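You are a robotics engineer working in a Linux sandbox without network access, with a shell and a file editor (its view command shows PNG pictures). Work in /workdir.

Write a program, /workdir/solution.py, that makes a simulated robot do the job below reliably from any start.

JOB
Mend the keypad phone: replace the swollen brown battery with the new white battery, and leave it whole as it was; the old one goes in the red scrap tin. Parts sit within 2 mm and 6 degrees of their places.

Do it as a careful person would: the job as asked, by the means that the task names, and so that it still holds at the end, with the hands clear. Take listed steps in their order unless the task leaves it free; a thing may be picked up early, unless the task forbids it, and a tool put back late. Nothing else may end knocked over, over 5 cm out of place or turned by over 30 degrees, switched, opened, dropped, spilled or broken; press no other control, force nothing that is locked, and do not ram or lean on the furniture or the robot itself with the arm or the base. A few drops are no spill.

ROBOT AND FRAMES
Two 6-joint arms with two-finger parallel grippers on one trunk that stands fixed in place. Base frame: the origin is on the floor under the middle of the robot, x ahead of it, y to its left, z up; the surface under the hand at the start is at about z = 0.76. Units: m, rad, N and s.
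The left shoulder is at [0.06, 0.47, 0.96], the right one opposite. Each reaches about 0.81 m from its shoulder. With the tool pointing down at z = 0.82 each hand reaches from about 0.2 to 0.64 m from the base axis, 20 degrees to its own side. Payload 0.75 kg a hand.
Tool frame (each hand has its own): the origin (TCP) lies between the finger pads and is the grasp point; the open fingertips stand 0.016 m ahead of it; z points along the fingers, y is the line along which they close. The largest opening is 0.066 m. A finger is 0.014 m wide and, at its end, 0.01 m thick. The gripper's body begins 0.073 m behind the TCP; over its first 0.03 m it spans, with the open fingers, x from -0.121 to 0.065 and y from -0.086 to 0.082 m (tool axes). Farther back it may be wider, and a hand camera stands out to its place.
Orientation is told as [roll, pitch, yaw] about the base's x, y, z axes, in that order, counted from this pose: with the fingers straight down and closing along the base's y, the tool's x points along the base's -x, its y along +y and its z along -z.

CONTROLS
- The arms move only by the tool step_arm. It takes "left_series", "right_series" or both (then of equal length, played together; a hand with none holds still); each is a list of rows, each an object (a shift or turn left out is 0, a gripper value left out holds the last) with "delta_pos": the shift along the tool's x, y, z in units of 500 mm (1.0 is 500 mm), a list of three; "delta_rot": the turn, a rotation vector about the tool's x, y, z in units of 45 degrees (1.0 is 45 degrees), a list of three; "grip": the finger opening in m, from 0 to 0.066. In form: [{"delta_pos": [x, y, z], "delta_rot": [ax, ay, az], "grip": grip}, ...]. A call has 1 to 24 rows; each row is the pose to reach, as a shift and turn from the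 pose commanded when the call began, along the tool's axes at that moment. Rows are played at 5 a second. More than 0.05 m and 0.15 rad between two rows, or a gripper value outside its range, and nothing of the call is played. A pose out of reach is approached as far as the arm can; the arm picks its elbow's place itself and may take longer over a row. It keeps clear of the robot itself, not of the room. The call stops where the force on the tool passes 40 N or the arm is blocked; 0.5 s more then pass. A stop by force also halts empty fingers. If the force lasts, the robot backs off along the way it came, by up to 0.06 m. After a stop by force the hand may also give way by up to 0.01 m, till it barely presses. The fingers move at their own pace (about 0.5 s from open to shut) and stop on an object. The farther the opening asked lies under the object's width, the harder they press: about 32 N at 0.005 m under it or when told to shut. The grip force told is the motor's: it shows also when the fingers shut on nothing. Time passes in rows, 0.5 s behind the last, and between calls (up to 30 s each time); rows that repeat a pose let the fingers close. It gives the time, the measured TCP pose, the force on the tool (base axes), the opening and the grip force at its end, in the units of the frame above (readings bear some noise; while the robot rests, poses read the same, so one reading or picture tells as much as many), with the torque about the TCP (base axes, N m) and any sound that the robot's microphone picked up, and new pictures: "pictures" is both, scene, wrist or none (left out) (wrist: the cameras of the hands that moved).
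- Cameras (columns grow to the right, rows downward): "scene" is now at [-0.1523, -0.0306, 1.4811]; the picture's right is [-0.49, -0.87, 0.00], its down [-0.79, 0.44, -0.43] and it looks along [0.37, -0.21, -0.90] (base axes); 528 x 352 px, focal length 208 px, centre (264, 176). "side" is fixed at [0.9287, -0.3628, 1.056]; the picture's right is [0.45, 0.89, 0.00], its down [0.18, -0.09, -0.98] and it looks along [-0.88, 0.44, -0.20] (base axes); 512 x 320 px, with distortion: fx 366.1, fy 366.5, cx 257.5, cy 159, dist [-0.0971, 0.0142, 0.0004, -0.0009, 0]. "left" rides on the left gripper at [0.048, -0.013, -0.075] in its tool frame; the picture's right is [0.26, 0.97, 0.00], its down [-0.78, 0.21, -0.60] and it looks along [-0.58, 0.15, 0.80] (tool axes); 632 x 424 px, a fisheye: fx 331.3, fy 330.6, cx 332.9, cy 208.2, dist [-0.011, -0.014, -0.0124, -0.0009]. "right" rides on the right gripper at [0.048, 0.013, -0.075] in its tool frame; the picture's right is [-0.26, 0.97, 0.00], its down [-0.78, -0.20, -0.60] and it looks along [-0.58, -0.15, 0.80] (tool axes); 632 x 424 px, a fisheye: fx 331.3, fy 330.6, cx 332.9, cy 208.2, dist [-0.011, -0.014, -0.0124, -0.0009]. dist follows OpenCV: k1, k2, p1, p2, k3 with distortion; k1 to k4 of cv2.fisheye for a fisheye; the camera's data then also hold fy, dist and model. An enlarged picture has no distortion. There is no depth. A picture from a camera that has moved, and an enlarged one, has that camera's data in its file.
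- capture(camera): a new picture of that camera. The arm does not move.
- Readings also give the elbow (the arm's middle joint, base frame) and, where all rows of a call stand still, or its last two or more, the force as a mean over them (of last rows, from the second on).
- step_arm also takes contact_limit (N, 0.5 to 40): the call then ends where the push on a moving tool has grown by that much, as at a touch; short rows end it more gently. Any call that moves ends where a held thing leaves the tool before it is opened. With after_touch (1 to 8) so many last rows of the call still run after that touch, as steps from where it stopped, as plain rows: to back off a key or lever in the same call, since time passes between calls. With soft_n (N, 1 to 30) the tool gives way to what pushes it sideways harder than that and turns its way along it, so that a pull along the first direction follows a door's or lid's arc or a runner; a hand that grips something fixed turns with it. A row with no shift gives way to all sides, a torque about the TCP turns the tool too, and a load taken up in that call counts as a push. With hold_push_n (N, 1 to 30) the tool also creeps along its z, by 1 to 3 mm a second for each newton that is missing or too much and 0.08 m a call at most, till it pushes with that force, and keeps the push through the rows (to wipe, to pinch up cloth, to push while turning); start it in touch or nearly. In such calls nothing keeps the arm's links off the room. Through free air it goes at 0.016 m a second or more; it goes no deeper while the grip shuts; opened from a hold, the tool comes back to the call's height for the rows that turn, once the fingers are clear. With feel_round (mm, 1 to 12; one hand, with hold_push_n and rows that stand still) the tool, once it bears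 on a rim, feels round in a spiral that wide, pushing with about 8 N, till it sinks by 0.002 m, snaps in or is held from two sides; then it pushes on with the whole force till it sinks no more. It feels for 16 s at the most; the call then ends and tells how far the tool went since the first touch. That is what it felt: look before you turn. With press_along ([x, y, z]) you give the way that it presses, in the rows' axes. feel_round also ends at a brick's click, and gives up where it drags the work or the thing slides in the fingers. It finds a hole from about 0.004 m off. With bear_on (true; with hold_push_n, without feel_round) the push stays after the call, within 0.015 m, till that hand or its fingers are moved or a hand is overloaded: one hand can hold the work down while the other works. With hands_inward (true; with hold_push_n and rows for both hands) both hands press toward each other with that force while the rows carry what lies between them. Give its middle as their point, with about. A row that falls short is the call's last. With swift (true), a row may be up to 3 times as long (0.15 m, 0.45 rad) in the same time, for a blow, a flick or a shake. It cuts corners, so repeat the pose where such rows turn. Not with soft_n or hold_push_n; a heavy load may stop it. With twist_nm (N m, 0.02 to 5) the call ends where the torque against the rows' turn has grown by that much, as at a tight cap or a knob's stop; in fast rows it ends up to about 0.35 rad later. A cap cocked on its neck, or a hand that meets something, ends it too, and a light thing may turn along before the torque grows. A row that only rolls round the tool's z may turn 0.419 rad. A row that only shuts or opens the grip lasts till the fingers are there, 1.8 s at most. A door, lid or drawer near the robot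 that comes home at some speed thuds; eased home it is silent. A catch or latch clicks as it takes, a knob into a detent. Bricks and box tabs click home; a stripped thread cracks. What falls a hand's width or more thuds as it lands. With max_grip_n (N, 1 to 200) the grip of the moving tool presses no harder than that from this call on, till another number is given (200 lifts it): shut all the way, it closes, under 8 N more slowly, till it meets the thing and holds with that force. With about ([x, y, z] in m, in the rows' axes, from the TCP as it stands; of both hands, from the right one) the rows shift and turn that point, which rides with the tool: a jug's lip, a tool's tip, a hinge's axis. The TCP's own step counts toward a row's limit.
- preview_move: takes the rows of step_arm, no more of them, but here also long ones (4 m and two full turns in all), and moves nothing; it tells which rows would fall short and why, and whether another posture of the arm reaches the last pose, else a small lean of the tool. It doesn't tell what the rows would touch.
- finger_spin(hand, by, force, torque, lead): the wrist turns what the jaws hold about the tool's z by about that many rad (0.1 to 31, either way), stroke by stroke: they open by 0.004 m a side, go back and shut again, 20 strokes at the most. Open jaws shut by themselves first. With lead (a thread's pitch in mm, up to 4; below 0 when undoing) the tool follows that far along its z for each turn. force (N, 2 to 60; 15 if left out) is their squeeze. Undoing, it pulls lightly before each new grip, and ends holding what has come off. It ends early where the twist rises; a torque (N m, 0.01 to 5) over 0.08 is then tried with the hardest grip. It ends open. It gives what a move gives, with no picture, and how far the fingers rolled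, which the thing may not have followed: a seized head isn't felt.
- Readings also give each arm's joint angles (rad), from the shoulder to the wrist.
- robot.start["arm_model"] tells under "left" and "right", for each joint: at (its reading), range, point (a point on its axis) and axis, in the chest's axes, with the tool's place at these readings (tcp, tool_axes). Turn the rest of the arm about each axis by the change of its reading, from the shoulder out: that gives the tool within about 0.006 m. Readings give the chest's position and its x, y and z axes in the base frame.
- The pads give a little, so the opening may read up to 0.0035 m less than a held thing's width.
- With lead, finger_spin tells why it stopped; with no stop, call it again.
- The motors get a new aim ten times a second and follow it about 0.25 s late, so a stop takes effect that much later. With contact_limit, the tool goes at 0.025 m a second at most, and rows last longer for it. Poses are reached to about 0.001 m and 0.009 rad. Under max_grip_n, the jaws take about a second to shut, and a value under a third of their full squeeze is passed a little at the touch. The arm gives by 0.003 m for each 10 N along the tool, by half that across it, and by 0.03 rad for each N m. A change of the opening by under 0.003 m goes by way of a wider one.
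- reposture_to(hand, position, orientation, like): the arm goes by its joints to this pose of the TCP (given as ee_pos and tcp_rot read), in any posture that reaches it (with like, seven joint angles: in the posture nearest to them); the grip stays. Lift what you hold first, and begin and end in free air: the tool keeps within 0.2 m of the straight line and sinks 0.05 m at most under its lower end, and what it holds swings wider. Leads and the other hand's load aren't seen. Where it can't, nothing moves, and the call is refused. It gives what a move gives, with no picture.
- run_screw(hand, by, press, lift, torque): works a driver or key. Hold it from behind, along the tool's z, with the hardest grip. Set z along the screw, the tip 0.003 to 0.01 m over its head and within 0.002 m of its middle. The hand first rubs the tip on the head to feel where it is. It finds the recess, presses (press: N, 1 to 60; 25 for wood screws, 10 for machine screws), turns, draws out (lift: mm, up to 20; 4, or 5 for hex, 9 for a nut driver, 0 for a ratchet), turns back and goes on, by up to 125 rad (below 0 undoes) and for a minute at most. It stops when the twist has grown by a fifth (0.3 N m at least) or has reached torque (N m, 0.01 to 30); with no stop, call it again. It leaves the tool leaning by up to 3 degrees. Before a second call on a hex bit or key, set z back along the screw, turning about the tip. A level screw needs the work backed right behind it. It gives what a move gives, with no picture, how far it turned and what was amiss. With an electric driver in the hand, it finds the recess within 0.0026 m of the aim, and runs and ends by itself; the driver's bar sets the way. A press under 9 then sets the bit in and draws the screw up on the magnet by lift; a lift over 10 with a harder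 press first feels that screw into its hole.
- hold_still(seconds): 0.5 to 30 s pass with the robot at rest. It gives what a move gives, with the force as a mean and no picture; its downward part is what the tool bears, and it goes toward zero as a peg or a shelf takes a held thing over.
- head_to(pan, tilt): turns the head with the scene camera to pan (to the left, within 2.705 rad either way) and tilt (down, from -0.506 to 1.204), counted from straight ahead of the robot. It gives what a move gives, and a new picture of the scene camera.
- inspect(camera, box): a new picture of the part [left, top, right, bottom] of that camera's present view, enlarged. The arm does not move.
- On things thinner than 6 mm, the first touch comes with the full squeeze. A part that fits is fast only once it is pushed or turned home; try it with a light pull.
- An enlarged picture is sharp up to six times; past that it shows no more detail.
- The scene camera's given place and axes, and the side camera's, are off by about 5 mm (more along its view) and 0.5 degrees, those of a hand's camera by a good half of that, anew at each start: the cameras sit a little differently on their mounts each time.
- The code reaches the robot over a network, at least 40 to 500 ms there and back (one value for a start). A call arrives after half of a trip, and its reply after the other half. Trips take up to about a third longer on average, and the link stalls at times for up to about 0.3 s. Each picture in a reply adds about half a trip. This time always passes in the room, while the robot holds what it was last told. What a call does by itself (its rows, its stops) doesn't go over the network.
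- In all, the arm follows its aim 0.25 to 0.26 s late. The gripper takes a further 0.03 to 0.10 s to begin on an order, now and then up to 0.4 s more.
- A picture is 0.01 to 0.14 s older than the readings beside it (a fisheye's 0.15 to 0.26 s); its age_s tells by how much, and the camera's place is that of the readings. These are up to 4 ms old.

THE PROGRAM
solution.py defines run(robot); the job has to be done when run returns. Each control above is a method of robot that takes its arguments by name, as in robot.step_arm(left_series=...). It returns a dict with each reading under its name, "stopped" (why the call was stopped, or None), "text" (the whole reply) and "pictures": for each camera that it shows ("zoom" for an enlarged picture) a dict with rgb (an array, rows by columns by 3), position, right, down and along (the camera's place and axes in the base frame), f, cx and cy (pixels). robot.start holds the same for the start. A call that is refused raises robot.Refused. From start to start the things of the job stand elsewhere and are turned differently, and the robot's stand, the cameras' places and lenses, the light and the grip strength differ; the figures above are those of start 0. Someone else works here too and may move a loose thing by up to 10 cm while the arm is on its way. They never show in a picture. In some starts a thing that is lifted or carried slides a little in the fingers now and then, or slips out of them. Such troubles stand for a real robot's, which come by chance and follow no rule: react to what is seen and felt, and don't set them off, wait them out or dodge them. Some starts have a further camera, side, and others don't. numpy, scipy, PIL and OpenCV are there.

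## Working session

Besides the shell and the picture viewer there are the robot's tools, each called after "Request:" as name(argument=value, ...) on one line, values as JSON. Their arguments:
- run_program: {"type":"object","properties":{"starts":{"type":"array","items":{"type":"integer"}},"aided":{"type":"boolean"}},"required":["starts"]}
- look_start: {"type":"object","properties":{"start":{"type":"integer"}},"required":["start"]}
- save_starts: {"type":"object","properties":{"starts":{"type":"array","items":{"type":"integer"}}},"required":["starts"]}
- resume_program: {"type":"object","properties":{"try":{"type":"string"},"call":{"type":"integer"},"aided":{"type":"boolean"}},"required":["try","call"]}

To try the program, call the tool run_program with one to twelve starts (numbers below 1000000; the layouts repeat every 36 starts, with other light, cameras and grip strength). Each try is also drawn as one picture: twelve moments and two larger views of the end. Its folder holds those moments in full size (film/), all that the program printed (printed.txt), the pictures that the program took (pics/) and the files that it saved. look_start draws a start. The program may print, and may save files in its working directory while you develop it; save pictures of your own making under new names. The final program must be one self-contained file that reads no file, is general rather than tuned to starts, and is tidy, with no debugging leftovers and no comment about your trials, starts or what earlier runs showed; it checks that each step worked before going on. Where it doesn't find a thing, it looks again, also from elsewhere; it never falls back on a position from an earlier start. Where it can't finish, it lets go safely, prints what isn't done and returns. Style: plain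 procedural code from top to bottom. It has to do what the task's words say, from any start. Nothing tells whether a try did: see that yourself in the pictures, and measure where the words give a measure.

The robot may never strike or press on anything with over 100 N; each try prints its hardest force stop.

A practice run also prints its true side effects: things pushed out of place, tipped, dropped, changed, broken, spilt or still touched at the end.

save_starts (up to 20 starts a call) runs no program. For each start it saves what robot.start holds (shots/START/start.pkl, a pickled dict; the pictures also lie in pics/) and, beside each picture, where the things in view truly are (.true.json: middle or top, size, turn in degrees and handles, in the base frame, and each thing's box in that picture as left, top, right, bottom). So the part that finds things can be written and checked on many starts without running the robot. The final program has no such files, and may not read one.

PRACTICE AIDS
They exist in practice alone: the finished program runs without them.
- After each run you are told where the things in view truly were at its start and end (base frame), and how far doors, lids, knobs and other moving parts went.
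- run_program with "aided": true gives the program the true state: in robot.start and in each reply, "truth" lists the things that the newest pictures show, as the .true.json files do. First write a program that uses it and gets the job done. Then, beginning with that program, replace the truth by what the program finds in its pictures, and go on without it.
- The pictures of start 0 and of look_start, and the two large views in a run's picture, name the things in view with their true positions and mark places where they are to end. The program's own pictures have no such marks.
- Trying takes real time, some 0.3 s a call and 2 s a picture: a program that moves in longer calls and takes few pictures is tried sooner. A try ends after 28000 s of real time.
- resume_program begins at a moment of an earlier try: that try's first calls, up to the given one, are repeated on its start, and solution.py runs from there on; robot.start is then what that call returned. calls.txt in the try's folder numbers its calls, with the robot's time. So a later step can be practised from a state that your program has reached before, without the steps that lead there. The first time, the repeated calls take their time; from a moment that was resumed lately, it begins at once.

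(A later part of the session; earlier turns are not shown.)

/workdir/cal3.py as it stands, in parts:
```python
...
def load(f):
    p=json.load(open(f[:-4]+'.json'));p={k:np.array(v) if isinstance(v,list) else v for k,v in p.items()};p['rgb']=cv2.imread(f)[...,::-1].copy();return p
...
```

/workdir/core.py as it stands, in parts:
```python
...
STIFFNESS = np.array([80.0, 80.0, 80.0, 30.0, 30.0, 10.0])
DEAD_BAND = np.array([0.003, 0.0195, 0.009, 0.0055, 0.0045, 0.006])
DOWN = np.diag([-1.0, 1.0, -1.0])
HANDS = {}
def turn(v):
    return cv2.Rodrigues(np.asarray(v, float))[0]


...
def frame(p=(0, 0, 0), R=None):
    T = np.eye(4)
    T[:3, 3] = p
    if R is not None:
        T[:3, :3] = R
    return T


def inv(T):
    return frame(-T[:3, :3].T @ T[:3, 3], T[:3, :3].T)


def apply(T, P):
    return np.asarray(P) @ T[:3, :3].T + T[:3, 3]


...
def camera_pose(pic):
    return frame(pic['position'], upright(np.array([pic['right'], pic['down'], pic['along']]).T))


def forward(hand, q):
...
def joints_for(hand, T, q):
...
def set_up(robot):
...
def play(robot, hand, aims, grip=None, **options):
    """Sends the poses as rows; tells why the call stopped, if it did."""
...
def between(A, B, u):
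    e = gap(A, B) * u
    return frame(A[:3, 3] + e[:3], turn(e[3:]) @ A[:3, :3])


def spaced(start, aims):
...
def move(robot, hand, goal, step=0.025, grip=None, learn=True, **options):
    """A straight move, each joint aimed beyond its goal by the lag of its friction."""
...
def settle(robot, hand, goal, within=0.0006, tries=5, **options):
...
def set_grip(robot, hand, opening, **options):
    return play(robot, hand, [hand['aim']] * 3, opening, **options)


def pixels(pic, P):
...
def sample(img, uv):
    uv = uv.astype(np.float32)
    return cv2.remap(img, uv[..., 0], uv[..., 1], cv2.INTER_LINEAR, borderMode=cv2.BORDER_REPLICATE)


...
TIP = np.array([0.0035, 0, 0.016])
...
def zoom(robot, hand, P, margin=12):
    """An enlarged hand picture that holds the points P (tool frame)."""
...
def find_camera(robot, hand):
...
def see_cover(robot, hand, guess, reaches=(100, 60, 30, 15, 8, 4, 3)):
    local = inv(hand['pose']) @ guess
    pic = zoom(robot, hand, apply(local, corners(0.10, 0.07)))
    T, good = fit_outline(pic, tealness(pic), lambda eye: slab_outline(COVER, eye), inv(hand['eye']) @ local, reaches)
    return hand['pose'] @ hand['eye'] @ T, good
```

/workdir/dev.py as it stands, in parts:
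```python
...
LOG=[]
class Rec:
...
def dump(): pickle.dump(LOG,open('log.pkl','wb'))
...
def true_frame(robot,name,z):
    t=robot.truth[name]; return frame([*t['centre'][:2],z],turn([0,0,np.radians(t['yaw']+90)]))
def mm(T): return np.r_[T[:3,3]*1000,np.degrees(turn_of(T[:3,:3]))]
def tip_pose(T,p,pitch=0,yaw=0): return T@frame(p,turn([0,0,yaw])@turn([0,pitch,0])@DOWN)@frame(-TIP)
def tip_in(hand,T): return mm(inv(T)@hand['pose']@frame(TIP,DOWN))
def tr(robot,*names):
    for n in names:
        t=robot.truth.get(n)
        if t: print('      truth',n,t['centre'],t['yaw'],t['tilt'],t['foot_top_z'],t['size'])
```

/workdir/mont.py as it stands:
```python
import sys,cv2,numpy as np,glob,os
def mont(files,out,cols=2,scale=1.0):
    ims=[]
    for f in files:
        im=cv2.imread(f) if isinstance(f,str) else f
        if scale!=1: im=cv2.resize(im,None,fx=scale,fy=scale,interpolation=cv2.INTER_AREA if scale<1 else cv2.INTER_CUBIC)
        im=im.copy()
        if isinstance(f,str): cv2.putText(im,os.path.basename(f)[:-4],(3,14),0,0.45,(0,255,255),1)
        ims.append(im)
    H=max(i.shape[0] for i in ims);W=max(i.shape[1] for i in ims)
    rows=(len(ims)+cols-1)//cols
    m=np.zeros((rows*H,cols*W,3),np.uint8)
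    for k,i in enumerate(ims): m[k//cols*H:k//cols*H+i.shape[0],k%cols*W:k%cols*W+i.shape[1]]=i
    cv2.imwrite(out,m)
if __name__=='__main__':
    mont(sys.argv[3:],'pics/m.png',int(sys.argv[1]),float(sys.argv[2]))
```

View /workdir/pics/m.png

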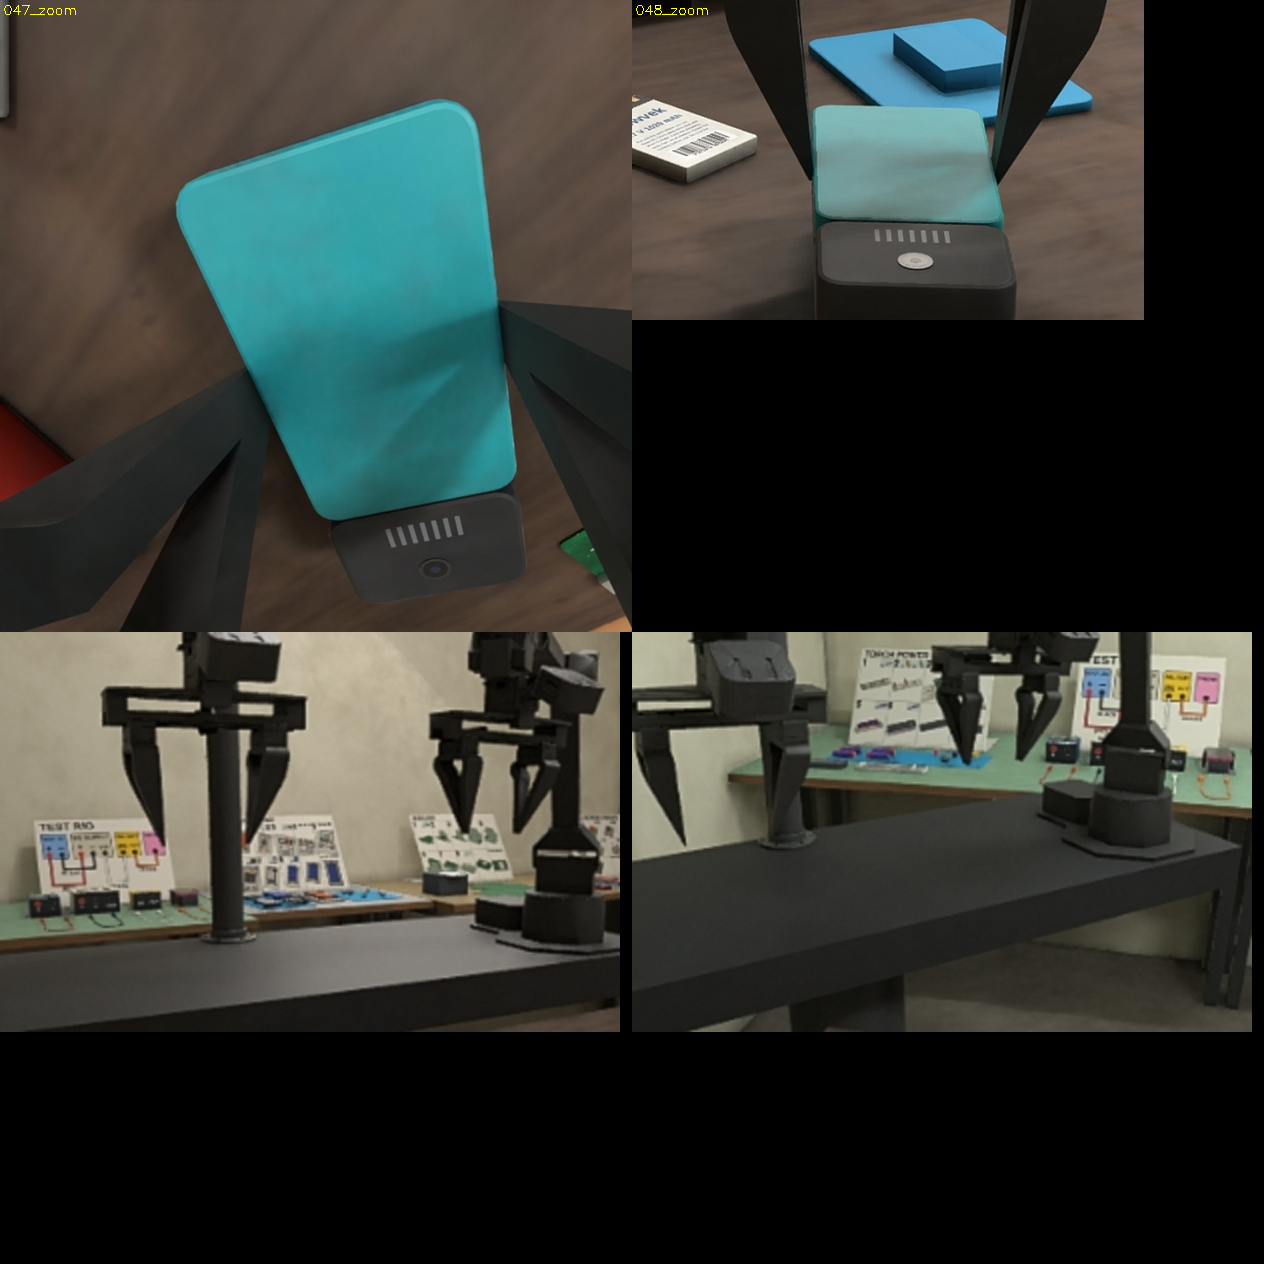

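```bash
cd /workdir; cat >> core.py <<'E'


def pushing(hand, pose, force, at=TIP):
    """The aim with which the hand, at this pose, presses with this force at a point of the tool."""
    q = joints_for(hand, pose, hand['q'])
    J = forward(hand, q)[1]
    torque = J.T @ np.r_[force, np.cross(pose[:3, :3] @ at, force)]
    return forward(hand, q + hand['bias'] + torque / STIFFNESS + DEAD_BAND * np.clip(torque / STIFFNESS / DEAD_BAND, -1, 1))[0]
E
cat >> dev.py <<'E'
def side(robot,P,half=40,cam='side'):
    p=robot.start['pictures'][cam] if cam in robot.start['pictures'] else robot.capture(camera=cam)['pictures'][cam]
    u,v=pixels(p,apply(inv(camera_pose(p)),P)); H,W=p['rgb'].shape[:2]
    return robot.inspect(camera=cam,box=[int(max(0,u-half)),int(max(0,v-half*.62)),int(min(W,u+half)),int(min(H,v+half*.62))])
E
cat > e6.py <<'E'
def run(robot):
    robot=Rec(robot); set_up(robot)
    L,R=HANDS['left'],HANDS['right']
    C=true_frame(robot,'teal battery cover',0.776)
    move(robot,L,frame([0.33,0.30,1.04],DOWN))
    h=R
    move(robot,h,tip_pose(C,[-0.03,0,0.06]))
    find_camera(robot,h)
    for z in (0.02,0.004,-0.003):
        C,good=see_cover(robot,h,C); print('tip',tip_in(h,C),good,mm(C))
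        n=len(LOG); ok=settle(robot,h,tip_pose(C,[0,0,z]),step=0.01); print(ok,len(LOG)-n,h['bias']*1000)
    r=set_grip(robot,h,0.04,max_grip_n=30); r=set_grip(robot,h,0.04); print(r['right_opening'],r['right_gripper_force'])
    C,good=see_cover(robot,h,C); print('tip',tip_in(h,C),good,mm(C))
    P0=h['pose']
    move(robot,h,frame([0,0,0.01])@P0,step=0.003); side(robot,C[:3,3]); tr(robot,'teal battery cover','black keypad phone')
    settle(robot,h,P0,step=0.003,tries=2)
    play(robot,h,spaced(h['aim'],[between(h['aim'],pushing(h,P0,np.array([0,0,-8.])),u) for u in np.linspace(0,1,8)])); print(h['force'],mm(inv(P0)@h['pose']))
    C2,good=see_cover(robot,h,C); print('tip',tip_in(h,C2),good,mm(C2)); tr(robot,'teal battery cover','black keypad phone')
    for d in (0.005,0.01,0.015,0.02,0.03):
        G=frame(-d*C[:3,0])@P0
        play(robot,h,spaced(h['aim'],[between(h['aim'],pushing(h,G,np.array([0,0,-8.])),u) for u in np.linspace(0,1,4)])); print(h['force'],mm(inv(P0)@h['pose']))
        C2,good=see_cover(robot,h,h['pose']@inv(P0)@C); print('tip',tip_in(h,C2),good,mm(C2)); tr(robot,'teal battery cover','black keypad phone')
    dump()
E
cat core.py dev.py e6.py > solution.py
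```

```text
(no output)
```

Request:
run_program(starts=[0], aided=true)

```text
start 0: the program ran to its end; ended at 40 s after 39 calls; force stops 0; side effects: kp cover is still touched; picture: runs/009_start0/film.png
truly, at the start (base frame, m): black keypad phone middle [0.432, -0.051, 0.768], turned -119.0 degrees; new white battery middle [0.302, -0.066, 0.763], turned 111.0 degrees; teal battery cover middle [0.415, -0.042, 0.772], turned -119.0 degrees; tin top [0.342, -0.183, 0.764], turned -106.0 degrees; red scrap tin middle [0.342, -0.183, 0.774], turned -106.0 degrees; battery rest middle [0.295, 0.046, 0.766], turned -96.0 degrees; power bank button middle [0.614, -0.145, 0.779], slid to -0.0 (shut 0.0, open 0.002); charging board middle [0.55, -0.01, 0.763], turned -86.0 degrees; cordless soldering iron middle [0.692, -0.215, 0.786], turned 0.0 degrees; red opened phone middle [0.535, 0.32, 0.764], turned -90.0 degrees; soldering iron rest middle [0.674, -0.215, 0.774], turned 0.0 degrees; wireless power bank middle [0.695, -0.12, 0.769], turned -90.0 degrees; charger power button middle [0.677, -0.032, 0.785], slid to -0.0 (shut 0.0, open 0.002); hot plate dial middle [0.685, 0.172, 0.788], turned to -50.0 degrees (shut -50.0, open 50.0)
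truly, at the end (base frame, m): black keypad phone middle [0.418, -0.059, 0.768], turned -118.0 degrees; new white battery middle [0.302, -0.066, 0.763], turned 111.0 degrees; teal battery cover middle [0.401, -0.05, 0.771], turned -118.0 degrees; tin top [0.342, -0.183, 0.764], turned -106.0 degrees; battery rest middle [0.295, 0.046, 0.766], turned -96.0 degrees; charging board middle [0.55, -0.01, 0.763], turned -86.0 degrees; red scrap tin middle [0.342, -0.183, 0.774], turned -106.0 degrees; power bank button middle [0.614, -0.145, 0.779], slid to -0.0 (shut 0.0, open 0.002); charger power button middle [0.677, -0.032, 0.785], slid to -0.0 (shut 0.0, open 0.002); soldering iron power button middle [0.625, -0.215, 0.796], slid to -0.0 (shut 0.0, open 0.002); wireless power bank middle [0.695, -0.12, 0.769], turned -90.0 degrees; cordless soldering iron middle [0.692, -0.215, 0.786], turned 0.0 degrees; soldering iron rest middle [0.674, -0.215, 0.774], turned 0.0 degrees; battery charger middle [0.725, 0.0, 0.774], turned -90.0 degrees; charger lid middle [0.737, 0.001, 0.793], turned to -0.0 degrees (shut 0.0, open 105.0); red opened phone middle [0.535, 0.32, 0.764], turned -90.0 degrees
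truly, parts that move: power bank button slides from 0 (shut) to 2 (open) mm: -0 at the start, -0 to -0 on the way, -0 at the end; charger power button slides from 0 (shut) to 2 (open) mm: -0 at the start, -0 to -0 on the way, -0 at the end; hot plate dial turns from -50 (shut) to 50 (open) degrees: -50 at the start, -50 to -50 on the way, -50 at the end; hot plate power button slides from 0 (shut) to 2 (open) mm: -0 at the start, -0 to -0 on the way, -0 at the end; charger lid turns from 0 (shut) to 105 (open) degrees: -0 at the start, -0 to -0 on the way, -0 at the end; soldering iron power button slides from 0 (shut) to 2 (open) mm: -0 at the start, -0 to -0 on the way, -0 at the end
16.66 -39.66 776.35   0.01  -0.59 -26.37]
      truth teal battery cover [0.415, -0.042, 0.779] -119.0 5 [0.771, 0.786] [0.05, 0.079, 0.008]
      truth black keypad phone [0.431, -0.051, 0.773] -119.0 5 [0.76, 0.786] [0.05, 0.116, 0.016]
   call 26 step_arm stopped in row 2 (right hand): the held thing left the tool; the commanded pose is now the measured one
[ 3.3  3.3 23. ] [ 3.31 -2.57  1.1   0.08  0.14 -0.2 ]
tip [-3.07  6.33 -0.74 -0.28  0.09 -0.34] 0.8709677419354839 [412.54 -47.55 774.24   0.5   -1.47 -25.78]
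      truth teal battery cover [0.412, -0.05, 0.772] -119.0 0 [0.767, 0.776] [0.05, 0.079, 0.008]
      truth black keypad phone [0.429, -0.058, 0.768] -119.0 0 [0.76, 0.776] [0.05, 0.116, 0.016]
[10.   8.9 28.4] [ 2.72 -3.32  1.1   0.3  -0.03 -0.06]
tip [-3.04  6.42 -0.91 -0.5  -0.08 -0.45] 0.8709677419354839 [412.7  -48.62 774.4    0.51  -1.47 -25.82]
      truth teal battery cover [0.412, -0.05, 0.771] -118.0 0 [0.767, 0.776] [0.05, 0.079, 0.008]
      truth black keypad phone [0.428, -0.059, 0.768] -118.0 0 [0.76, 0.776] [0.05, 0.116, 0.016]
[13.6 11.5 25.9] [ 3.59 -3.87  0.52  0.35 -0.29 -0.05]
tip [-3.04  6.25 -0.98 -0.66 -0.31 -0.63] 0.8870967741935484 [411.8  -48.62 775.01   0.6   -1.52 -25.64]
      truth teal battery cover [0.411, -0.051, 0.771] -118.0 0 [0.767, 0.776] [0.05, 0.079, 0.008]
      truth black keypad phone [0.427, -0.06, 0.768] -118.0 0 [0.76, 0.776] [0.05, 0.116, 0.016]
[16.1 10.9 28.1] [ 4.64 -5.95  1.05  0.6  -0.4   0.16]
tip [-3.06  6.16 -1.03 -0.77 -0.48 -0.77] 0.8709677419354839 [410.   -50.01 774.48   0.48  -1.42 -25.71]
      truth teal battery cover [0.409, -0.051, 0.771] -118.0 0 [0.767, 0.776] [0.05, 0.079, 0.008]
      truth black keypad phone [0.426, -0.06, 0.768] -118.0 0 [0.76, 0.776] [0.05, 0.116, 0.016]
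[13.4  6.6 25.2] [ 6.13 -5.9   0.19  0.47 -0.64  0.12]
tip [-3.09  6.21 -1.05 -0.77 -0.67 -0.89] 0.8709677419354839 [408.76 -49.36 775.31   0.59  -1.5  -25.56]
      truth teal battery cover [0.408, -0.052, 0.771] -118.0 0 [0.767, 0.776] [0.05, 0.079, 0.008]
      truth black keypad phone [0.424, -0.061, 0.768] -118.0 0 [0.76, 0.776] [0.05, 0.116, 0.016]
[15.3  7.3 31.1] [12.75 -7.8   0.89  0.81 -0.72  0.27]
tip [-3.11  6.36 -1.19 -1.11 -0.78 -1.01] 0.8709677419354839 [401.93 -48.35 774.56   0.6   -1.47 -25.58]
      truth teal battery cover [0.401, -0.05, 0.771] -118.0 0 [0.767, 0.776] [0.05, 0.079, 0.008]
      truth black keypad phone [0.418, -0.059, 0.768] -118.0 0 [0.76, 0.776] [0.05, 0.116, 0.016]
```

```bash
cd /workdir; head -20 runs/009_start0/printed.txt; cat runs/009_start0/calls.txt | sed -n 18,30p; python3 - <<'E'
import mont,glob,cv2
z=sorted(glob.glob('runs/009_start0/pics/*zoom.png'))
mont.mont(z[4:8],'pics/m.png',2,0.8)
E
```

```text
eye right [-4.07 -1.34  1.6  -0.48 -0.01  0.9 ] 1.0
tip [-27.39  -3.    60.66  -0.53   1.11  -2.65] 1.0 [416.63 -39.66 775.97   0.09  -1.51 -26.33]
False 5 [  0.44 -21.4   12.95   3.25  -8.74   2.7 ]
tip [-0.37  0.82 21.54 -0.2   0.07  0.33] 0.9838709677419355 [416.09 -40.33 775.24   0.27  -1.49 -26.19]
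True 4 [  0.44 -16.16  12.77   2.6   -9.62  -1.95]
tip [ 0.09  0.47  4.47  0.07  0.05 -0.  ] 0.9516129032258065 [415.91 -40.8  774.66   0.17  -1.48 -26.33]
False 5 [  0.44 -14.68   9.59   3.43  -6.45   0.79]
0.0491 28.8
tip [ 0.01  0.01 -1.64  0.48 -0.78  0.04] 0.9838709677419355 [416.66 -39.66 776.35   0.01  -0.59 -26.37]
      truth teal battery cover [0.415, -0.042, 0.779] -119.0 5 [0.771, 0.786] [0.05, 0.079, 0.008]
      truth black keypad phone [0.431, -0.051, 0.773] -119.0 5 [0.76, 0.786] [0.05, 0.116, 0.016]
   call 26 step_arm stopped in row 2 (right hand): the held thing left the tool; the commanded pose is now the measured one
[ 3.3  3.3 23. ] [ 3.31 -2.57  1.1   0.08  0.14 -0.2 ]
tip [-3.07  6.33 -0.74 -0.28  0.09 -0.34] 0.8709677419354839 [412.54 -47.55 774.24   0.5   -1.47 -25.78]
      truth teal battery cover [0.412, -0.05, 0.772] -119.0 0 [0.767, 0.776] [0.05, 0.079, 0.008]
      truth black keypad phone [0.429, -0.058, 0.768] -119.0 0 [0.76, 0.776] [0.05, 0.116, 0.016]
[10.   8.9 28.4] [ 2.72 -3.32  1.1   0.3  -0.03 -0.06]
tip [-3.04  6.42 -0.91 -0.5  -0.08 -0.45] 0.8709677419354839 [412.7  -48.62 774.4    0.51  -1.47 -25.82]
      truth teal battery cover [0.412, -0.05, 0.771] -118.0 0 [0.767, 0.776] [0.05, 0.079, 0.008]
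      truth black keypad phone [0.428, -0.059, 0.768] -118.0 0 [0.76, 0.776] [0.05, 0.116, 0.016]
18 19.4 s step_arm
19 20.2 s step_arm
20 21.1 s step_arm
21 22.6 s step_arm
22 23.9 s step_arm
23 24.0 s inspect
24 25.7 s step_arm
25 25.8 s inspect
26 27.5 s step_arm
27 28.4 s step_arm
28 30.6 s step_arm
29 30.8 s inspect
30 32.4 s step_arm
```

View /workdir/pics/m.png

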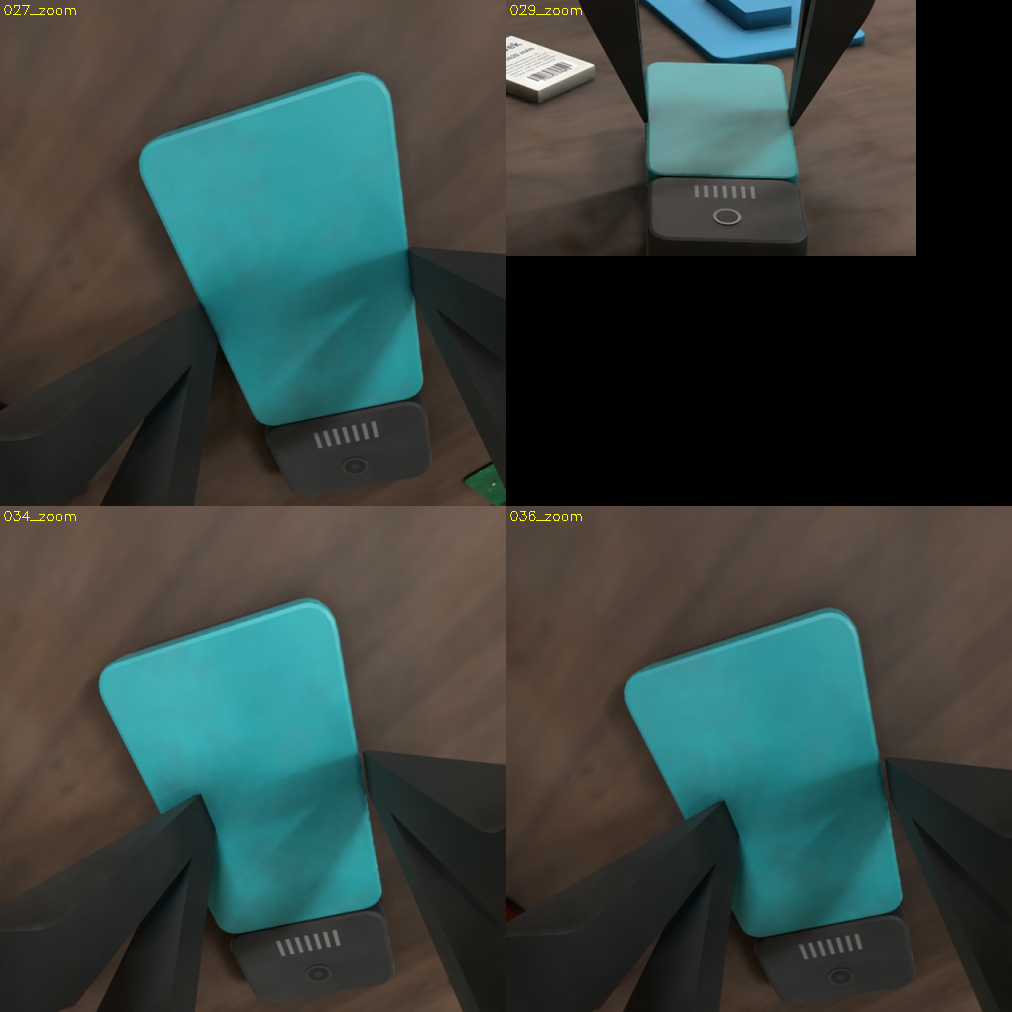

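```bash
cd /workdir; cat > e7.py <<'E'
def run(robot):
    robot=Rec(robot); set_up(robot)
    L,R=HANDS['left'],HANDS['right']
    C=true_frame(robot,'teal battery cover',0.776)
    move(robot,L,frame([0.33,0.30,1.04],DOWN))
    h=R
    move(robot,h,tip_pose(C,[-0.03,0,0.06]))
    find_camera(robot,h)
    for z in (0.02,0.004,-0.0055):
        C,good=see_cover(robot,h,C); print('tip',tip_in(h,C),good,mm(C))
        n=len(LOG); ok=settle(robot,h,tip_pose(C,[0,0,z]),step=0.01); print(ok,len(LOG)-n,h['bias']*1000)
    r=set_grip(robot,h,0.04,max_grip_n=20); r=set_grip(robot,h,0.04); print(r['right_opening'],r['right_gripper_force'])
    C,good=see_cover(robot,h,C); print('tip',tip_in(h,C),good,mm(C))
    P0=h['pose']
    for d in (0.005,0.01,0.015):
        G=frame(-d*C[:3,0])@P0
        move(robot,h,G,step=0.001); print(h['force'],mm(inv(P0)@h['pose']))
        C2,good=see_cover(robot,h,h['pose']@inv(P0)@C); print('tip',tip_in(h,C2),good,mm(C2)); tr(robot,'teal battery cover','black keypad phone')
    for d in (0.015,0.02,0.025,0.03,0.035):
        G=frame(-d*C[:3,0])@P0
        play(robot,h,spaced(h['aim'],[between(h['aim'],pushing(h,G,np.array([0,0,-2.])),u) for u in np.linspace(0,1,6)])); print(h['force'],mm(inv(P0)@h['pose']))
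        C2,good=see_cover(robot,h,h['pose']@inv(P0)@C); print('tip',tip_in(h,C2),good,mm(C2)); tr(robot,'teal battery cover','black keypad phone')
    dump()
E
cat core.py dev.py e7.py > solution.py
```

```text
(no output)
```

Request:
run_program(starts=[0], aided=true)

```text
start 0: the program ran to its end; ended at 43 s after 40 calls; force stops 0; side effects: kp cover is still touched; picture: runs/010_start0/film.png
truly, at the start (base frame, m): black keypad phone middle [0.432, -0.051, 0.768], turned -119.0 degrees; new white battery middle [0.302, -0.066, 0.763], turned 111.0 degrees; teal battery cover middle [0.415, -0.042, 0.772], turned -119.0 degrees; tin top [0.342, -0.183, 0.764], turned -106.0 degrees; red scrap tin middle [0.342, -0.183, 0.774], turned -106.0 degrees; battery rest middle [0.295, 0.046, 0.766], turned -96.0 degrees; power bank button middle [0.614, -0.145, 0.779], slid to -0.0 (shut 0.0, open 0.002); charging board middle [0.55, -0.01, 0.763], turned -86.0 degrees; cordless soldering iron middle [0.692, -0.215, 0.786], turned 0.0 degrees; red opened phone middle [0.535, 0.32, 0.764], turned -90.0 degrees; soldering iron rest middle [0.674, -0.215, 0.774], turned 0.0 degrees; wireless power bank middle [0.695, -0.12, 0.769], turned -90.0 degrees; charger power button middle [0.677, -0.032, 0.785], slid to -0.0 (shut 0.0, open 0.002); hot plate dial middle [0.685, 0.172, 0.788], turned to -50.0 degrees (shut -50.0, open 50.0)
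truly, at the end (base frame, m): black keypad phone middle [0.409, -0.041, 0.768], turned -119.0 degrees; new white battery middle [0.302, -0.066, 0.763], turned 111.0 degrees; teal battery cover middle [0.393, -0.032, 0.771], turned -119.0 degrees; tin top [0.342, -0.183, 0.764], turned -106.0 degrees; battery rest middle [0.295, 0.046, 0.766], turned -96.0 degrees; charging board middle [0.55, -0.01, 0.763], turned -86.0 degrees; red scrap tin middle [0.342, -0.183, 0.774], turned -106.0 degrees; power bank button middle [0.614, -0.145, 0.779], slid to -0.0 (shut 0.0, open 0.002); charger power button middle [0.677, -0.032, 0.785], slid to -0.0 (shut 0.0, open 0.002); soldering iron power button middle [0.625, -0.215, 0.796], slid to -0.0 (shut 0.0, open 0.002); wireless power bank middle [0.695, -0.12, 0.769], turned -90.0 degrees; cordless soldering iron middle [0.692, -0.215, 0.786], turned 0.0 degrees; soldering iron rest middle [0.674, -0.215, 0.774], turned 0.0 degrees; battery charger middle [0.725, 0.0, 0.774], turned -90.0 degrees; charger lid middle [0.737, 0.001, 0.793], turned to -0.0 degrees (shut 0.0, open 105.0); red opened phone middle [0.535, 0.32, 0.764], turned -90.0 degrees
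truly, parts that move: power bank button slides from 0 (shut) to 2 (open) mm: -0 at the start, -0 to -0 on the way, -0 at the end; charger power button slides from 0 (shut) to 2 (open) mm: -0 at the start, -0 to -0 on the way, -0 at the end; hot plate dial turns from -50 (shut) to 50 (open) degrees: -50 at the start, -50 to -50 on the way, -50 at the end; hot plate power button slides from 0 (shut) to 2 (open) mm: -0 at the start, -0 to -0 on the way, -0 at the end; charger lid turns from 0 (shut) to 105 (open) degrees: -0 at the start, -0 to -0 on the way, -0 at the end; soldering iron power button slides from 0 (shut) to 2 (open) mm: -0 at the start, -0 to -0 on the way, -0 at the end
.016]
[ 6.8  9.  -1.8] [11.2   0.16 -0.73 -0.18 -0.07  0.14]
tip [-0.42  0.1  -6.42  0.44  0.24  0.15] 0.9193548387096774 [405.62 -34.7  775.51   0.25  -1.53 -26.54]
      truth teal battery cover [0.405, -0.036, 0.772] -119.0 0 [0.768, 0.776] [0.05, 0.079, 0.008]
      truth black keypad phone [0.422, -0.046, 0.768] -119.0 0 [0.76, 0.776] [0.05, 0.116, 0.016]
[9.5 8.1 5. ] [11.73  0.45 -0.19 -0.29 -0.09  0.14]
tip [-0.42  0.1  -6.43  0.45  0.17  0.15] 0.9193548387096774 [405.31 -34.2  774.97   0.36  -1.51 -26.53]
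      truth teal battery cover [0.405, -0.036, 0.772] -119.0 0 [0.767, 0.776] [0.05, 0.079, 0.008]
      truth black keypad phone [0.421, -0.046, 0.768] -119.0 0 [0.76, 0.776] [0.05, 0.116, 0.016]
[10.3  9.2 11.5] [12.39 -0.74  0.62 -0.2  -0.28  0.04]
tip [-0.4   0.09 -6.5   0.64 -0.02  0.14] 0.9354838709677419 [404.25 -34.98 774.2    0.09  -1.44 -26.43]
      truth teal battery cover [0.404, -0.037, 0.771] -119.0 0 [0.767, 0.776] [0.05, 0.079, 0.008]
      truth black keypad phone [0.42, -0.046, 0.768] -119.0 0 [0.76, 0.776] [0.05, 0.116, 0.016]
[ 9.5  7.7 12. ] [12.99 -0.91 -0.23 -0.34 -0.46  0.08]
tip [-0.39  0.11 -6.57  0.65 -0.21  0.13] 0.9516129032258065 [403.65 -34.88 775.09   0.22  -1.47 -26.46]
      truth teal battery cover [0.403, -0.037, 0.771] -119.0 0 [0.767, 0.776] [0.05, 0.079, 0.008]
      truth black keypad phone [0.42, -0.046, 0.768] -119.0 0 [0.76, 0.776] [0.05, 0.116, 0.016]
[10.2  6.6 12.7] [15.3  -1.91  0.55 -0.14 -0.63  0.16]
tip [-0.38  0.12 -6.6   0.66 -0.36  0.12] 0.9032258064516129 [401.17 -34.8  774.27   0.01  -1.44 -26.52]
      truth teal battery cover [0.401, -0.037, 0.771] -119.0 0 [0.767, 0.776] [0.05, 0.079, 0.008]
      truth black keypad phone [0.418, -0.046, 0.768] -119.0 0 [0.76, 0.776] [0.05, 0.116, 0.016]
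[10.9  7.1 11.8] [21.29 -0.85  0.18 -0.21 -0.62  0.16]
tip [-0.38  0.12 -6.6   0.65 -0.39  0.11] 0.9354838709677419 [396.26 -31.2  774.55   0.1   -1.42 -26.51]
      truth teal battery cover [0.397, -0.034, 0.771] -119.0 0 [0.767, 0.776] [0.05, 0.079, 0.008]
      truth black keypad phone [0.413, -0.043, 0.768] -119.0 0 [0.76, 0.776] [0.05, 0.116, 0.016]
[ 9.7  4.2 12.3] [24.84 -0.72 -0.17 -0.38 -0.75  0.1 ]
tip [-0.37  0.13 -6.62  0.63 -0.42  0.12] 0.9354838709677419 [393.15 -29.5  774.84   0.26  -1.56 -26.47]
      truth teal battery cover [0.393, -0.032, 0.771] -119.0 0 [0.767, 0.776] [0.05, 0.079, 0.008]
      truth black keypad phone [0.409, -0.041, 0.768] -119.0 0 [0.76, 0.776] [0.05, 0.116, 0.016]
```

```bash
cd /workdir; cat > e8.py <<'E'
def run(robot):
    robot=Rec(robot); set_up(robot)
    L,R=HANDS['left'],HANDS['right']
    move(robot,L,frame([0.33,0.30,1.04],DOWN))
    p=robot.start['pictures']['side']; c=p['position']
    P=np.array([0.45,-0.12,0.95]); az=np.arctan2(*(c-P)[[1,0]])
    for yaw in (az,az+np.pi/2):
        move(robot,R,frame(P,turn([0,0,yaw])@DOWN)); side(robot,P+[0,0,0.09],150)
    dump()
E
cat core.py dev.py e8.py > solution.py
```

```text
(no output)
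```

Request:
run_program(starts=[0], aided=true)

```text
start 0: the program ran to its end; ended at 8 s after 5 calls; force stops 0; side effects: none; picture: runs/011_start0/film.png
truly, at the start (base frame, m): black keypad phone middle [0.432, -0.051, 0.768], turned -119.0 degrees; new white battery middle [0.302, -0.066, 0.763], turned 111.0 degrees; teal battery cover middle [0.415, -0.042, 0.772], turned -119.0 degrees; tin top [0.342, -0.183, 0.764], turned -106.0 degrees; red scrap tin middle [0.342, -0.183, 0.774], turned -106.0 degrees; battery rest middle [0.295, 0.046, 0.766], turned -96.0 degrees; power bank button middle [0.614, -0.145, 0.779], slid to -0.0 (shut 0.0, open 0.002); charging board middle [0.55, -0.01, 0.763], turned -86.0 degrees; cordless soldering iron middle [0.692, -0.215, 0.786], turned 0.0 degrees; red opened phone middle [0.535, 0.32, 0.764], turned -90.0 degrees; soldering iron rest middle [0.674, -0.215, 0.774], turned 0.0 degrees; wireless power bank middle [0.695, -0.12, 0.769], turned -90.0 degrees; charger power button middle [0.677, -0.032, 0.785], slid to -0.0 (shut 0.0, open 0.002); hot plate dial middle [0.685, 0.172, 0.788], turned to -50.0 degrees (shut -50.0, open 50.0)
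truly, at the end (base frame, m): black keypad phone middle [0.432, -0.051, 0.768], turned -119.0 degrees; new white battery middle [0.302, -0.066, 0.763], turned 111.0 degrees; teal battery cover middle [0.415, -0.042, 0.772], turned -119.0 degrees; tin top [0.342, -0.183, 0.764], turned -106.0 degrees; red scrap tin middle [0.342, -0.183, 0.774], turned -106.0 degrees; power bank button middle [0.614, -0.145, 0.779], slid to -0.0 (shut 0.0, open 0.002); charging board middle [0.55, -0.01, 0.763], turned -86.0 degrees; soldering iron power button middle [0.625, -0.215, 0.796], slid to -0.0 (shut 0.0, open 0.002); cordless soldering iron middle [0.692, -0.215, 0.786], turned 0.0 degrees; battery rest middle [0.295, 0.046, 0.766], turned -96.0 degrees; charger power button middle [0.677, -0.032, 0.785], slid to -0.0 (shut 0.0, open 0.002); wireless power bank middle [0.695, -0.12, 0.769], turned -90.0 degrees; soldering iron rest middle [0.674, -0.215, 0.774], turned 0.0 degrees; charger lid middle [0.737, 0.001, 0.793], turned to -0.0 degrees (shut 0.0, open 105.0); battery charger middle [0.725, 0.0, 0.774], turned -90.0 degrees; red opened phone middle [0.535, 0.32, 0.764], turned -90.0 degrees
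truly, parts that move: power bank button slides from 0 (shut) to 2 (open) mm: -0 at the start, -0 to -0 on the way, -0 at the end; charger power button slides from 0 (shut) to 2 (open) mm: -0 at the start, -0 to -0 on the way, -0 at the end; hot plate dial turns from -50 (shut) to 50 (open) degrees: -50 at the start, -50 to -50 on the way, -50 at the end; hot plate power button slides from 0 (shut) to 2 (open) mm: -0 at the start, -0 to -0 on the way, -0 at the end; charger lid turns from 0 (shut) to 105 (open) degrees: -0 at the start, -0 to -0 on the way, -0 at the end; soldering iron power button slides from 0 (shut) to 2 (open) mm: -0 at the start, -0 to -0 on the way, -0 at the end
```

```bash
cd /workdir; export OMP_NUM_THREADS=1; python3 - <<'E'
from core import *
import pickle,mont
L=pickle.load(open('runs/011_start0/log.pkl','rb'));ims=[]
for n,k,o,c in L:
    if n=='inspect':
        p=o['pictures']['zoom'];T=inv(camera_pose(p))@c['right']['pose']
        a,b=np.meshgrid(np.arange(-.15,.15,.0004),np.arange(-.26,.04,.0004));ax=1 if not ims else 0
        P=np.zeros(a.shape+(3,));P[...,ax]=a;P[...,2]=b
        im=sample(p['rgb'],pixels(p,apply(T,P)))[...,::-1];im=((im/255.)**0.55*255).astype(np.uint8).copy()
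        for v in np.arange(-.14,.15,.02):
            x=int((v+.15)/.0004);cv2.line(im,(x,0),(x,im.shape[0]),(0,160,0),1);cv2.putText(im,'%d'%round(v*1000),(x,12),0,.4,(0,0,255))
        for v in np.arange(-.24,.04,.02):
            y=int((v+.26)/.0004);cv2.line(im,(0,y),(im.shape[1],y),(0,160,0),1);cv2.putText(im,'%d'%round(v*1000),(0,y),0,.4,(0,0,255))
        ims.append(im)
mont.mont(ims,'pics/m.png',2,1)
E
```

```text
(no output)
```

View /workdir/pics/m.png

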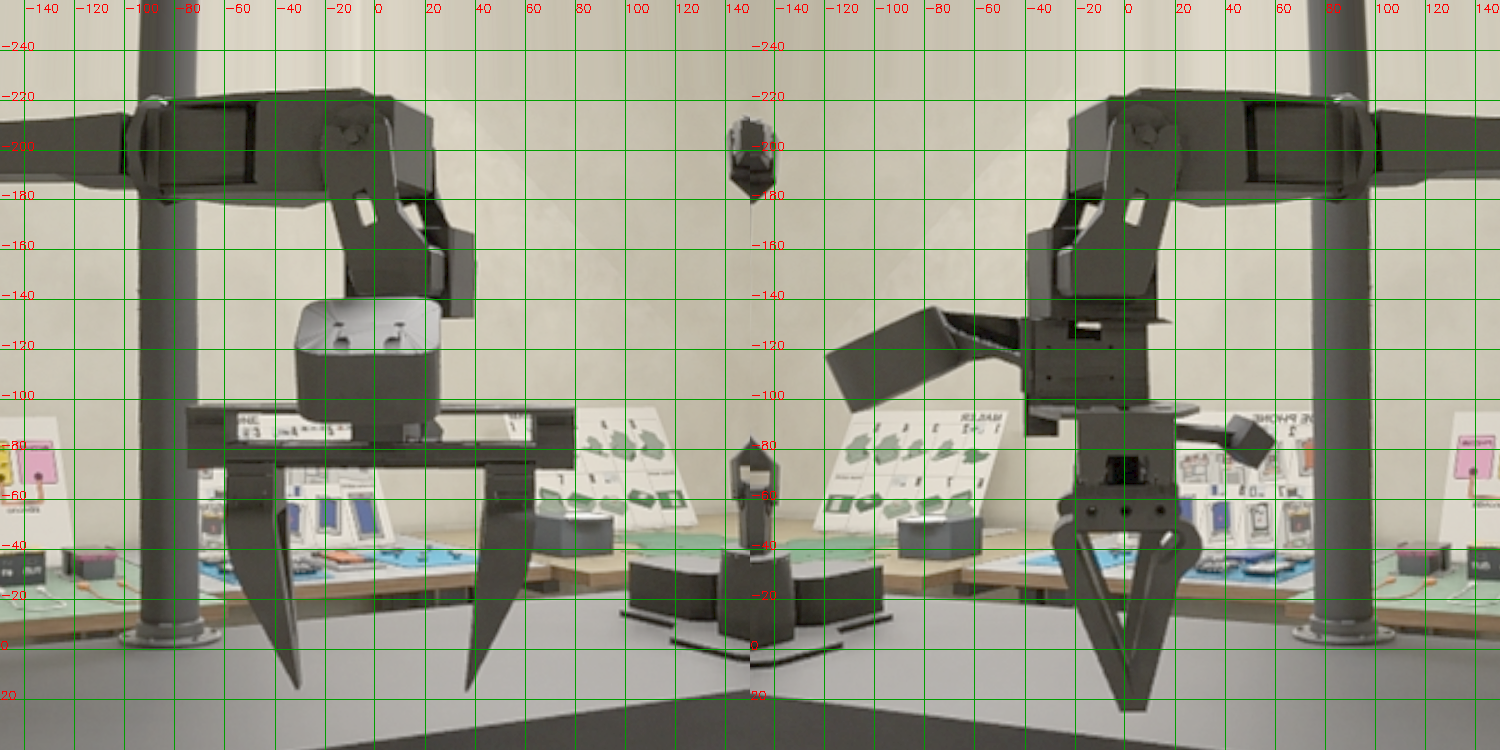

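```bash
cd /workdir; export OMP_NUM_THREADS=1; cat >> core.py <<'E'


def hand_balls(opening):
    """The hand as balls (x, y, z, radius) in the tool's frame."""
    B = []
    for s in (-1, 1):
        y = opening / 2
        B += [(0.0035, s * (y + 0.002), 0.011, 0.005), (0.003, s * (y + 0.006), 0.0, 0.009), (0.002, s * (y + 0.011), -0.014, 0.015)]
        B += [(x, s * (y + 0.016), z, 0.016) for x in (-0.014, 0.015) for z in (-0.034, -0.052)]
    B += [(0, y, -0.085, 0.023) for y in np.linspace(-0.064, 0.064, 7)]
    B += [(x, 0, -0.092, 0.02) for x in (-0.028, 0.025)] + [(0.048, y, -0.082, 0.015) for y in (-0.013, 0.013)]
    B += [(x, y, z, 0.021) for x, z in ((-0.103, -0.111), (-0.08, -0.121), (-0.055, -0.122)) for y in (-0.013, 0.013)]
    B += [(-0.008, 0, z, 0.04) for z in (-0.115, -0.15)] + [(0, 0, -0.195, 0.038)]
    return np.array(B)
E
cat > plan1.py <<'E'
from core import *
import pickle,sys
np.set_printoptions(suppress=True, linewidth=200, precision=3)
class Rb: pass
rb=Rb(); rb.start=pickle.load(open('runs/011_start0/log.pkl','rb'))[0][2]; set_up(rb)
SH={'left':np.array([.06,.47,.96]),'right':np.array([.06,-.47,.96])}
def balls(T,op):
    B=hand_balls(op); return np.c_[apply(T,B[:,:3]),B[:,3]]
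def clear(A,B): return (np.linalg.norm(A[:,None,:3]-B[None,:,:3],axis=2)-A[:,None,3]-B[None,:,3]).min()
def leaned(p,az,lean,yaw): return frame(p,turn(lean*np.array([-np.sin(az),np.cos(az),0]))@turn([0,0,yaw])@DOWN)@frame(-TIP)
def reach(h,T): return np.linalg.norm(apply(T,[0,0,-0.2])-SH[h])
if __name__=='__main__':
  for pitch,yaw0 in ((0,0),(-0.25,0),(-0.5,0),(0,np.pi),(0.25,np.pi)):
    A=frame([0,0,-0.005],turn([0,0,yaw0])@turn([0,pitch,0])@DOWN)@frame(-TIP)
    BA=np.vstack([balls(frame([0,0,dz])@A,0.066) for dz in (0,0.02)])
    print('pitch',pitch,'yaw',yaw0)
    for az in np.radians([0,30,60,75,90,105,120,135]):
        best=[]
        for lean in np.radians([20,30,40,50,60]):
            b=(-1,0)
            for yaw in np.radians(np.arange(-180,180,15)):
                B=balls(leaned([0.066,0.005,0],az,lean,yaw),0)
                low=(B[:,2]-B[:,3])[B[:,3]>0.0151].min(); low=min(low,(B[:,2]-B[:,3])[np.isclose(hand_balls(0)[:,0],0.048)].min())
                if low>0.008: b=max(b,(clear(BA,B),np.degrees(yaw)))
            best.append('%4d@%4d'%(b[0]*1000,b[1]))
        print('  az',round(np.degrees(az)),best)
E
python3 plan1.py
```

```text
pitch 0 yaw 0
  az 0 [' -42@ -14', ' -22@ -14', ' -12@ -14', '-1000@   0', '-1000@   0']
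  az 30 [' -35@ 105', ' -19@  29', ' -11@  45', '-1000@   0', '-1000@   0']
  az 60 [' -19@  59', '  -9@  45', '  -4@  45', '-1000@   0', '-1000@   0']
  az 75 [' -23@  45', ' -10@  59', '  -1@  59', '-1000@   0', '-1000@   0']
  az 90 [' -24@   0', ' -13@  59', '  -8@  75', '-1000@   0', '-1000@   0']
  az 105 [' -26@  14', ' -22@  59', ' -21@  90', '-1000@   0', '-1000@   0']
  az 120 [' -25@  14', ' -27@  14', ' -26@  14', '-1000@   0', '-1000@   0']
  az 135 [' -28@  45', ' -34@  14', ' -46@   0', '-1000@   0', '-1000@   0']
pitch -0.25 yaw 0
  az 0 ['  -4@ -14', '   4@  45', '  10@ -14', '-1000@   0', '-1000@   0']
  az 30 ['  -7@  29', '   7@  75', '   8@-105', '-1000@   0', '-1000@   0']
  az 60 ['  -8@  59', '   9@  14', '   9@ -75', '-1000@   0', '-1000@   0']
  az 75 ['  -8@  59', '   5@  29', '   7@  59', '-1000@   0', '-1000@   0']
  az 90 [' -10@  45', '   0@  45', '  -2@  75', '-1000@   0', '-1000@   0']
  az 105 [' -11@  45', '  -9@  45', ' -17@ -14', '-1000@   0', '-1000@   0']
  az 120 [' -14@  45', ' -15@  45', ' -20@  14', '-1000@   0', '-1000@   0']
  az 135 [' -20@  45', ' -15@  29', ' -28@  29', '-1000@   0', '-1000@   0']
pitch -0.5 yaw 0
  az 0 ['  23@  45', '  34@  45', '  45@ -14', '-1000@   0', '-1000@   0']
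  az 30 ['  23@  59', '  34@  59', '  42@  14', '-1000@   0', '-1000@   0']
  az 60 ['  19@   0', '  27@   0', '  35@  45', '-1000@   0', '-1000@   0']
  az 75 ['  16@  29', '  20@  45', '  23@   0', '-1000@   0', '-1000@   0']
  az 90 ['   9@  45', '  15@  45', '   9@ -45', '-1000@   0', '-1000@   0']
  az 105 ['   0@  45', '   4@  45', '  -3@ -29', '-1000@   0', '-1000@   0']
  az 120 [' -10@  45', '  -2@  45', ' -15@ -29', '-1000@   0', '-1000@   0']
  az 135 [' -19@ 105', '  -7@  29', ' -14@  45', '-1000@   0', '-1000@   0']
pitch 0 yaw 3.141592653589793
  az 0 ['  -5@-135', '  11@ 150', '  24@ 150', '-1000@   0', '-1000@   0']
  az 30 ['  -4@-119', '   8@  59', '  19@-135', '-1000@   0', '-1000@   0']
  az 60 ['  -8@ -14', '   0@ -14', '  10@ -14', '-1000@   0', '-1000@   0']
  az 75 [' -10@   0', '  -3@   0', '   1@  59', '-1000@   0', '-1000@   0']
  az 90 [' -17@  45', ' -16@   0', '  -7@  75', '-1000@   0', '-1000@   0']
  az 105 [' -20@  14', ' -18@  45', ' -18@  29', '-1000@   0', '-1000@   0']
  az 120 [' -22@  14', ' -23@  29', ' -27@   0', '-1000@   0', '-1000@   0']
  az 135 [' -24@  29', ' -29@  29', ' -40@   0', '-1000@   0', '-1000@   0']
pitch 0.25 yaw 3.141592653589793
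  az 0 ['  13@ -45', '  31@  45', '  45@-135', '-1000@   0', '-1000@   0']
  az 30 ['  13@  59', '  29@  59', '  42@ 150', '-1000@   0', '-1000@   0']
  az 60 ['   3@  59', '  15@ -14', '  30@ -14', '-1000@   0', '-1000@   0']
  az 75 ['  -3@ -14', '   8@ -14', '  15@   0', '-1000@   0', '-1000@   0']
  az 90 ['  -4@ -14', '  -2@   0', '  -1@  14', '-1000@   0', '-1000@   0']
  az 105 [' -11@ -14', ' -13@   0', ' -15@  14', '-1000@   0', '-1000@   0']
  az 120 [' -16@ -14', ' -15@  29', ' -15@  45', '-1000@   0', '-1000@   0']
  az 135 [' -19@   0', ' -13@  29', ' -23@  45', '-1000@   0', '-1000@   0']
```

```bash
cd /workdir; cat > e9.py <<'E'
def press(robot,h,P,F,n=6):
    return play(robot,h,spaced(h['aim'],[between(h['aim'],pushing(h,P,np.array(F,float)),u) for u in np.linspace(0,1,n+1)[1:]]))
def run(robot):
    robot=Rec(robot); set_up(robot)
    L,R=HANDS['left'],HANDS['right']
    C=true_frame(robot,'teal battery cover',0.776)
    move(robot,L,frame([0.33,0.30,0.95],DOWN))
    find_camera(robot,L)
    h=R
    move(robot,h,tip_pose(C,[-0.03,0,0.06]))
    find_camera(robot,h)
    for z in (0.02,0.006,-0.0042):
        C,good=see_cover(robot,h,C); print('tip',tip_in(h,C),good,mm(C))
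        n=len(LOG); ok=settle(robot,h,tip_pose(C,[0,0,z],-0.45),step=0.01); print(ok,len(LOG)-n,h['bias']*1000)
    r=set_grip(robot,h,0.04,max_grip_n=20); r=set_grip(robot,h,0.04); print(r['right_opening'],r['right_gripper_force'])
    C,good=see_cover(robot,h,C); print('tip',tip_in(h,C),good,mm(C))
    held=inv(C)@h['pose']
    C1=C@frame([0,0,0.004],turn([0,0,1.2]))
    move(robot,h,C@frame([0,0,0.004])@held,step=0.002)
    move(robot,h,C1@held,step=0.01)
    settle(robot,h,C1@frame([0,0,-0.004])@held,step=0.002,tries=2)
    tr(robot,'teal battery cover','black keypad phone')
    C,good=see_cover(robot,h,h['pose']@inv(held)); print('tip',tip_in(h,C),good,mm(C))
    tr(robot,'teal battery cover','black keypad phone')
    CL=true_frame(robot,'teal battery cover',0.776)
    move(robot,L,tip_pose(CL,[0.14,0,0.07],-0.55,np.pi))
    for x,z in ((0.09,0.025),(0.066,0.008),(0.066,0.002)):
        CL,good=see_cover(robot,L,CL); print('L tip',tip_in(L,CL),good,mm(CL))
        settle(robot,L,tip_pose(CL,[x,0,z],-0.55,np.pi),step=0.01,grip=0.02,tries=2)
    press(robot,L,L['pose'],[0,0,-3]); print(L['force'])
    side(robot,C[:3,3]+[0,0,0.03],100)
    P0=R['pose']
    for F in (1,2,3,4,6):
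        press(robot,R,P0,[0,0,F],3); print('F',F,R['force'],L['force'],mm(inv(C)@R['pose']@inv(held)))
        C2,good=see_cover(robot,h,h['pose']@inv(held)); print('tip',tip_in(h,C2),good,mm(C2)); tr(robot,'teal battery cover','black keypad phone','swollen brown battery')
        if R['pose'][2,3]>P0[2,3]+0.008: break
    side(robot,C[:3,3]+[0,0,0.01],50)
    dump()
E
cat core.py dev.py e9.py > solution.py
```

```text
(no output)
```

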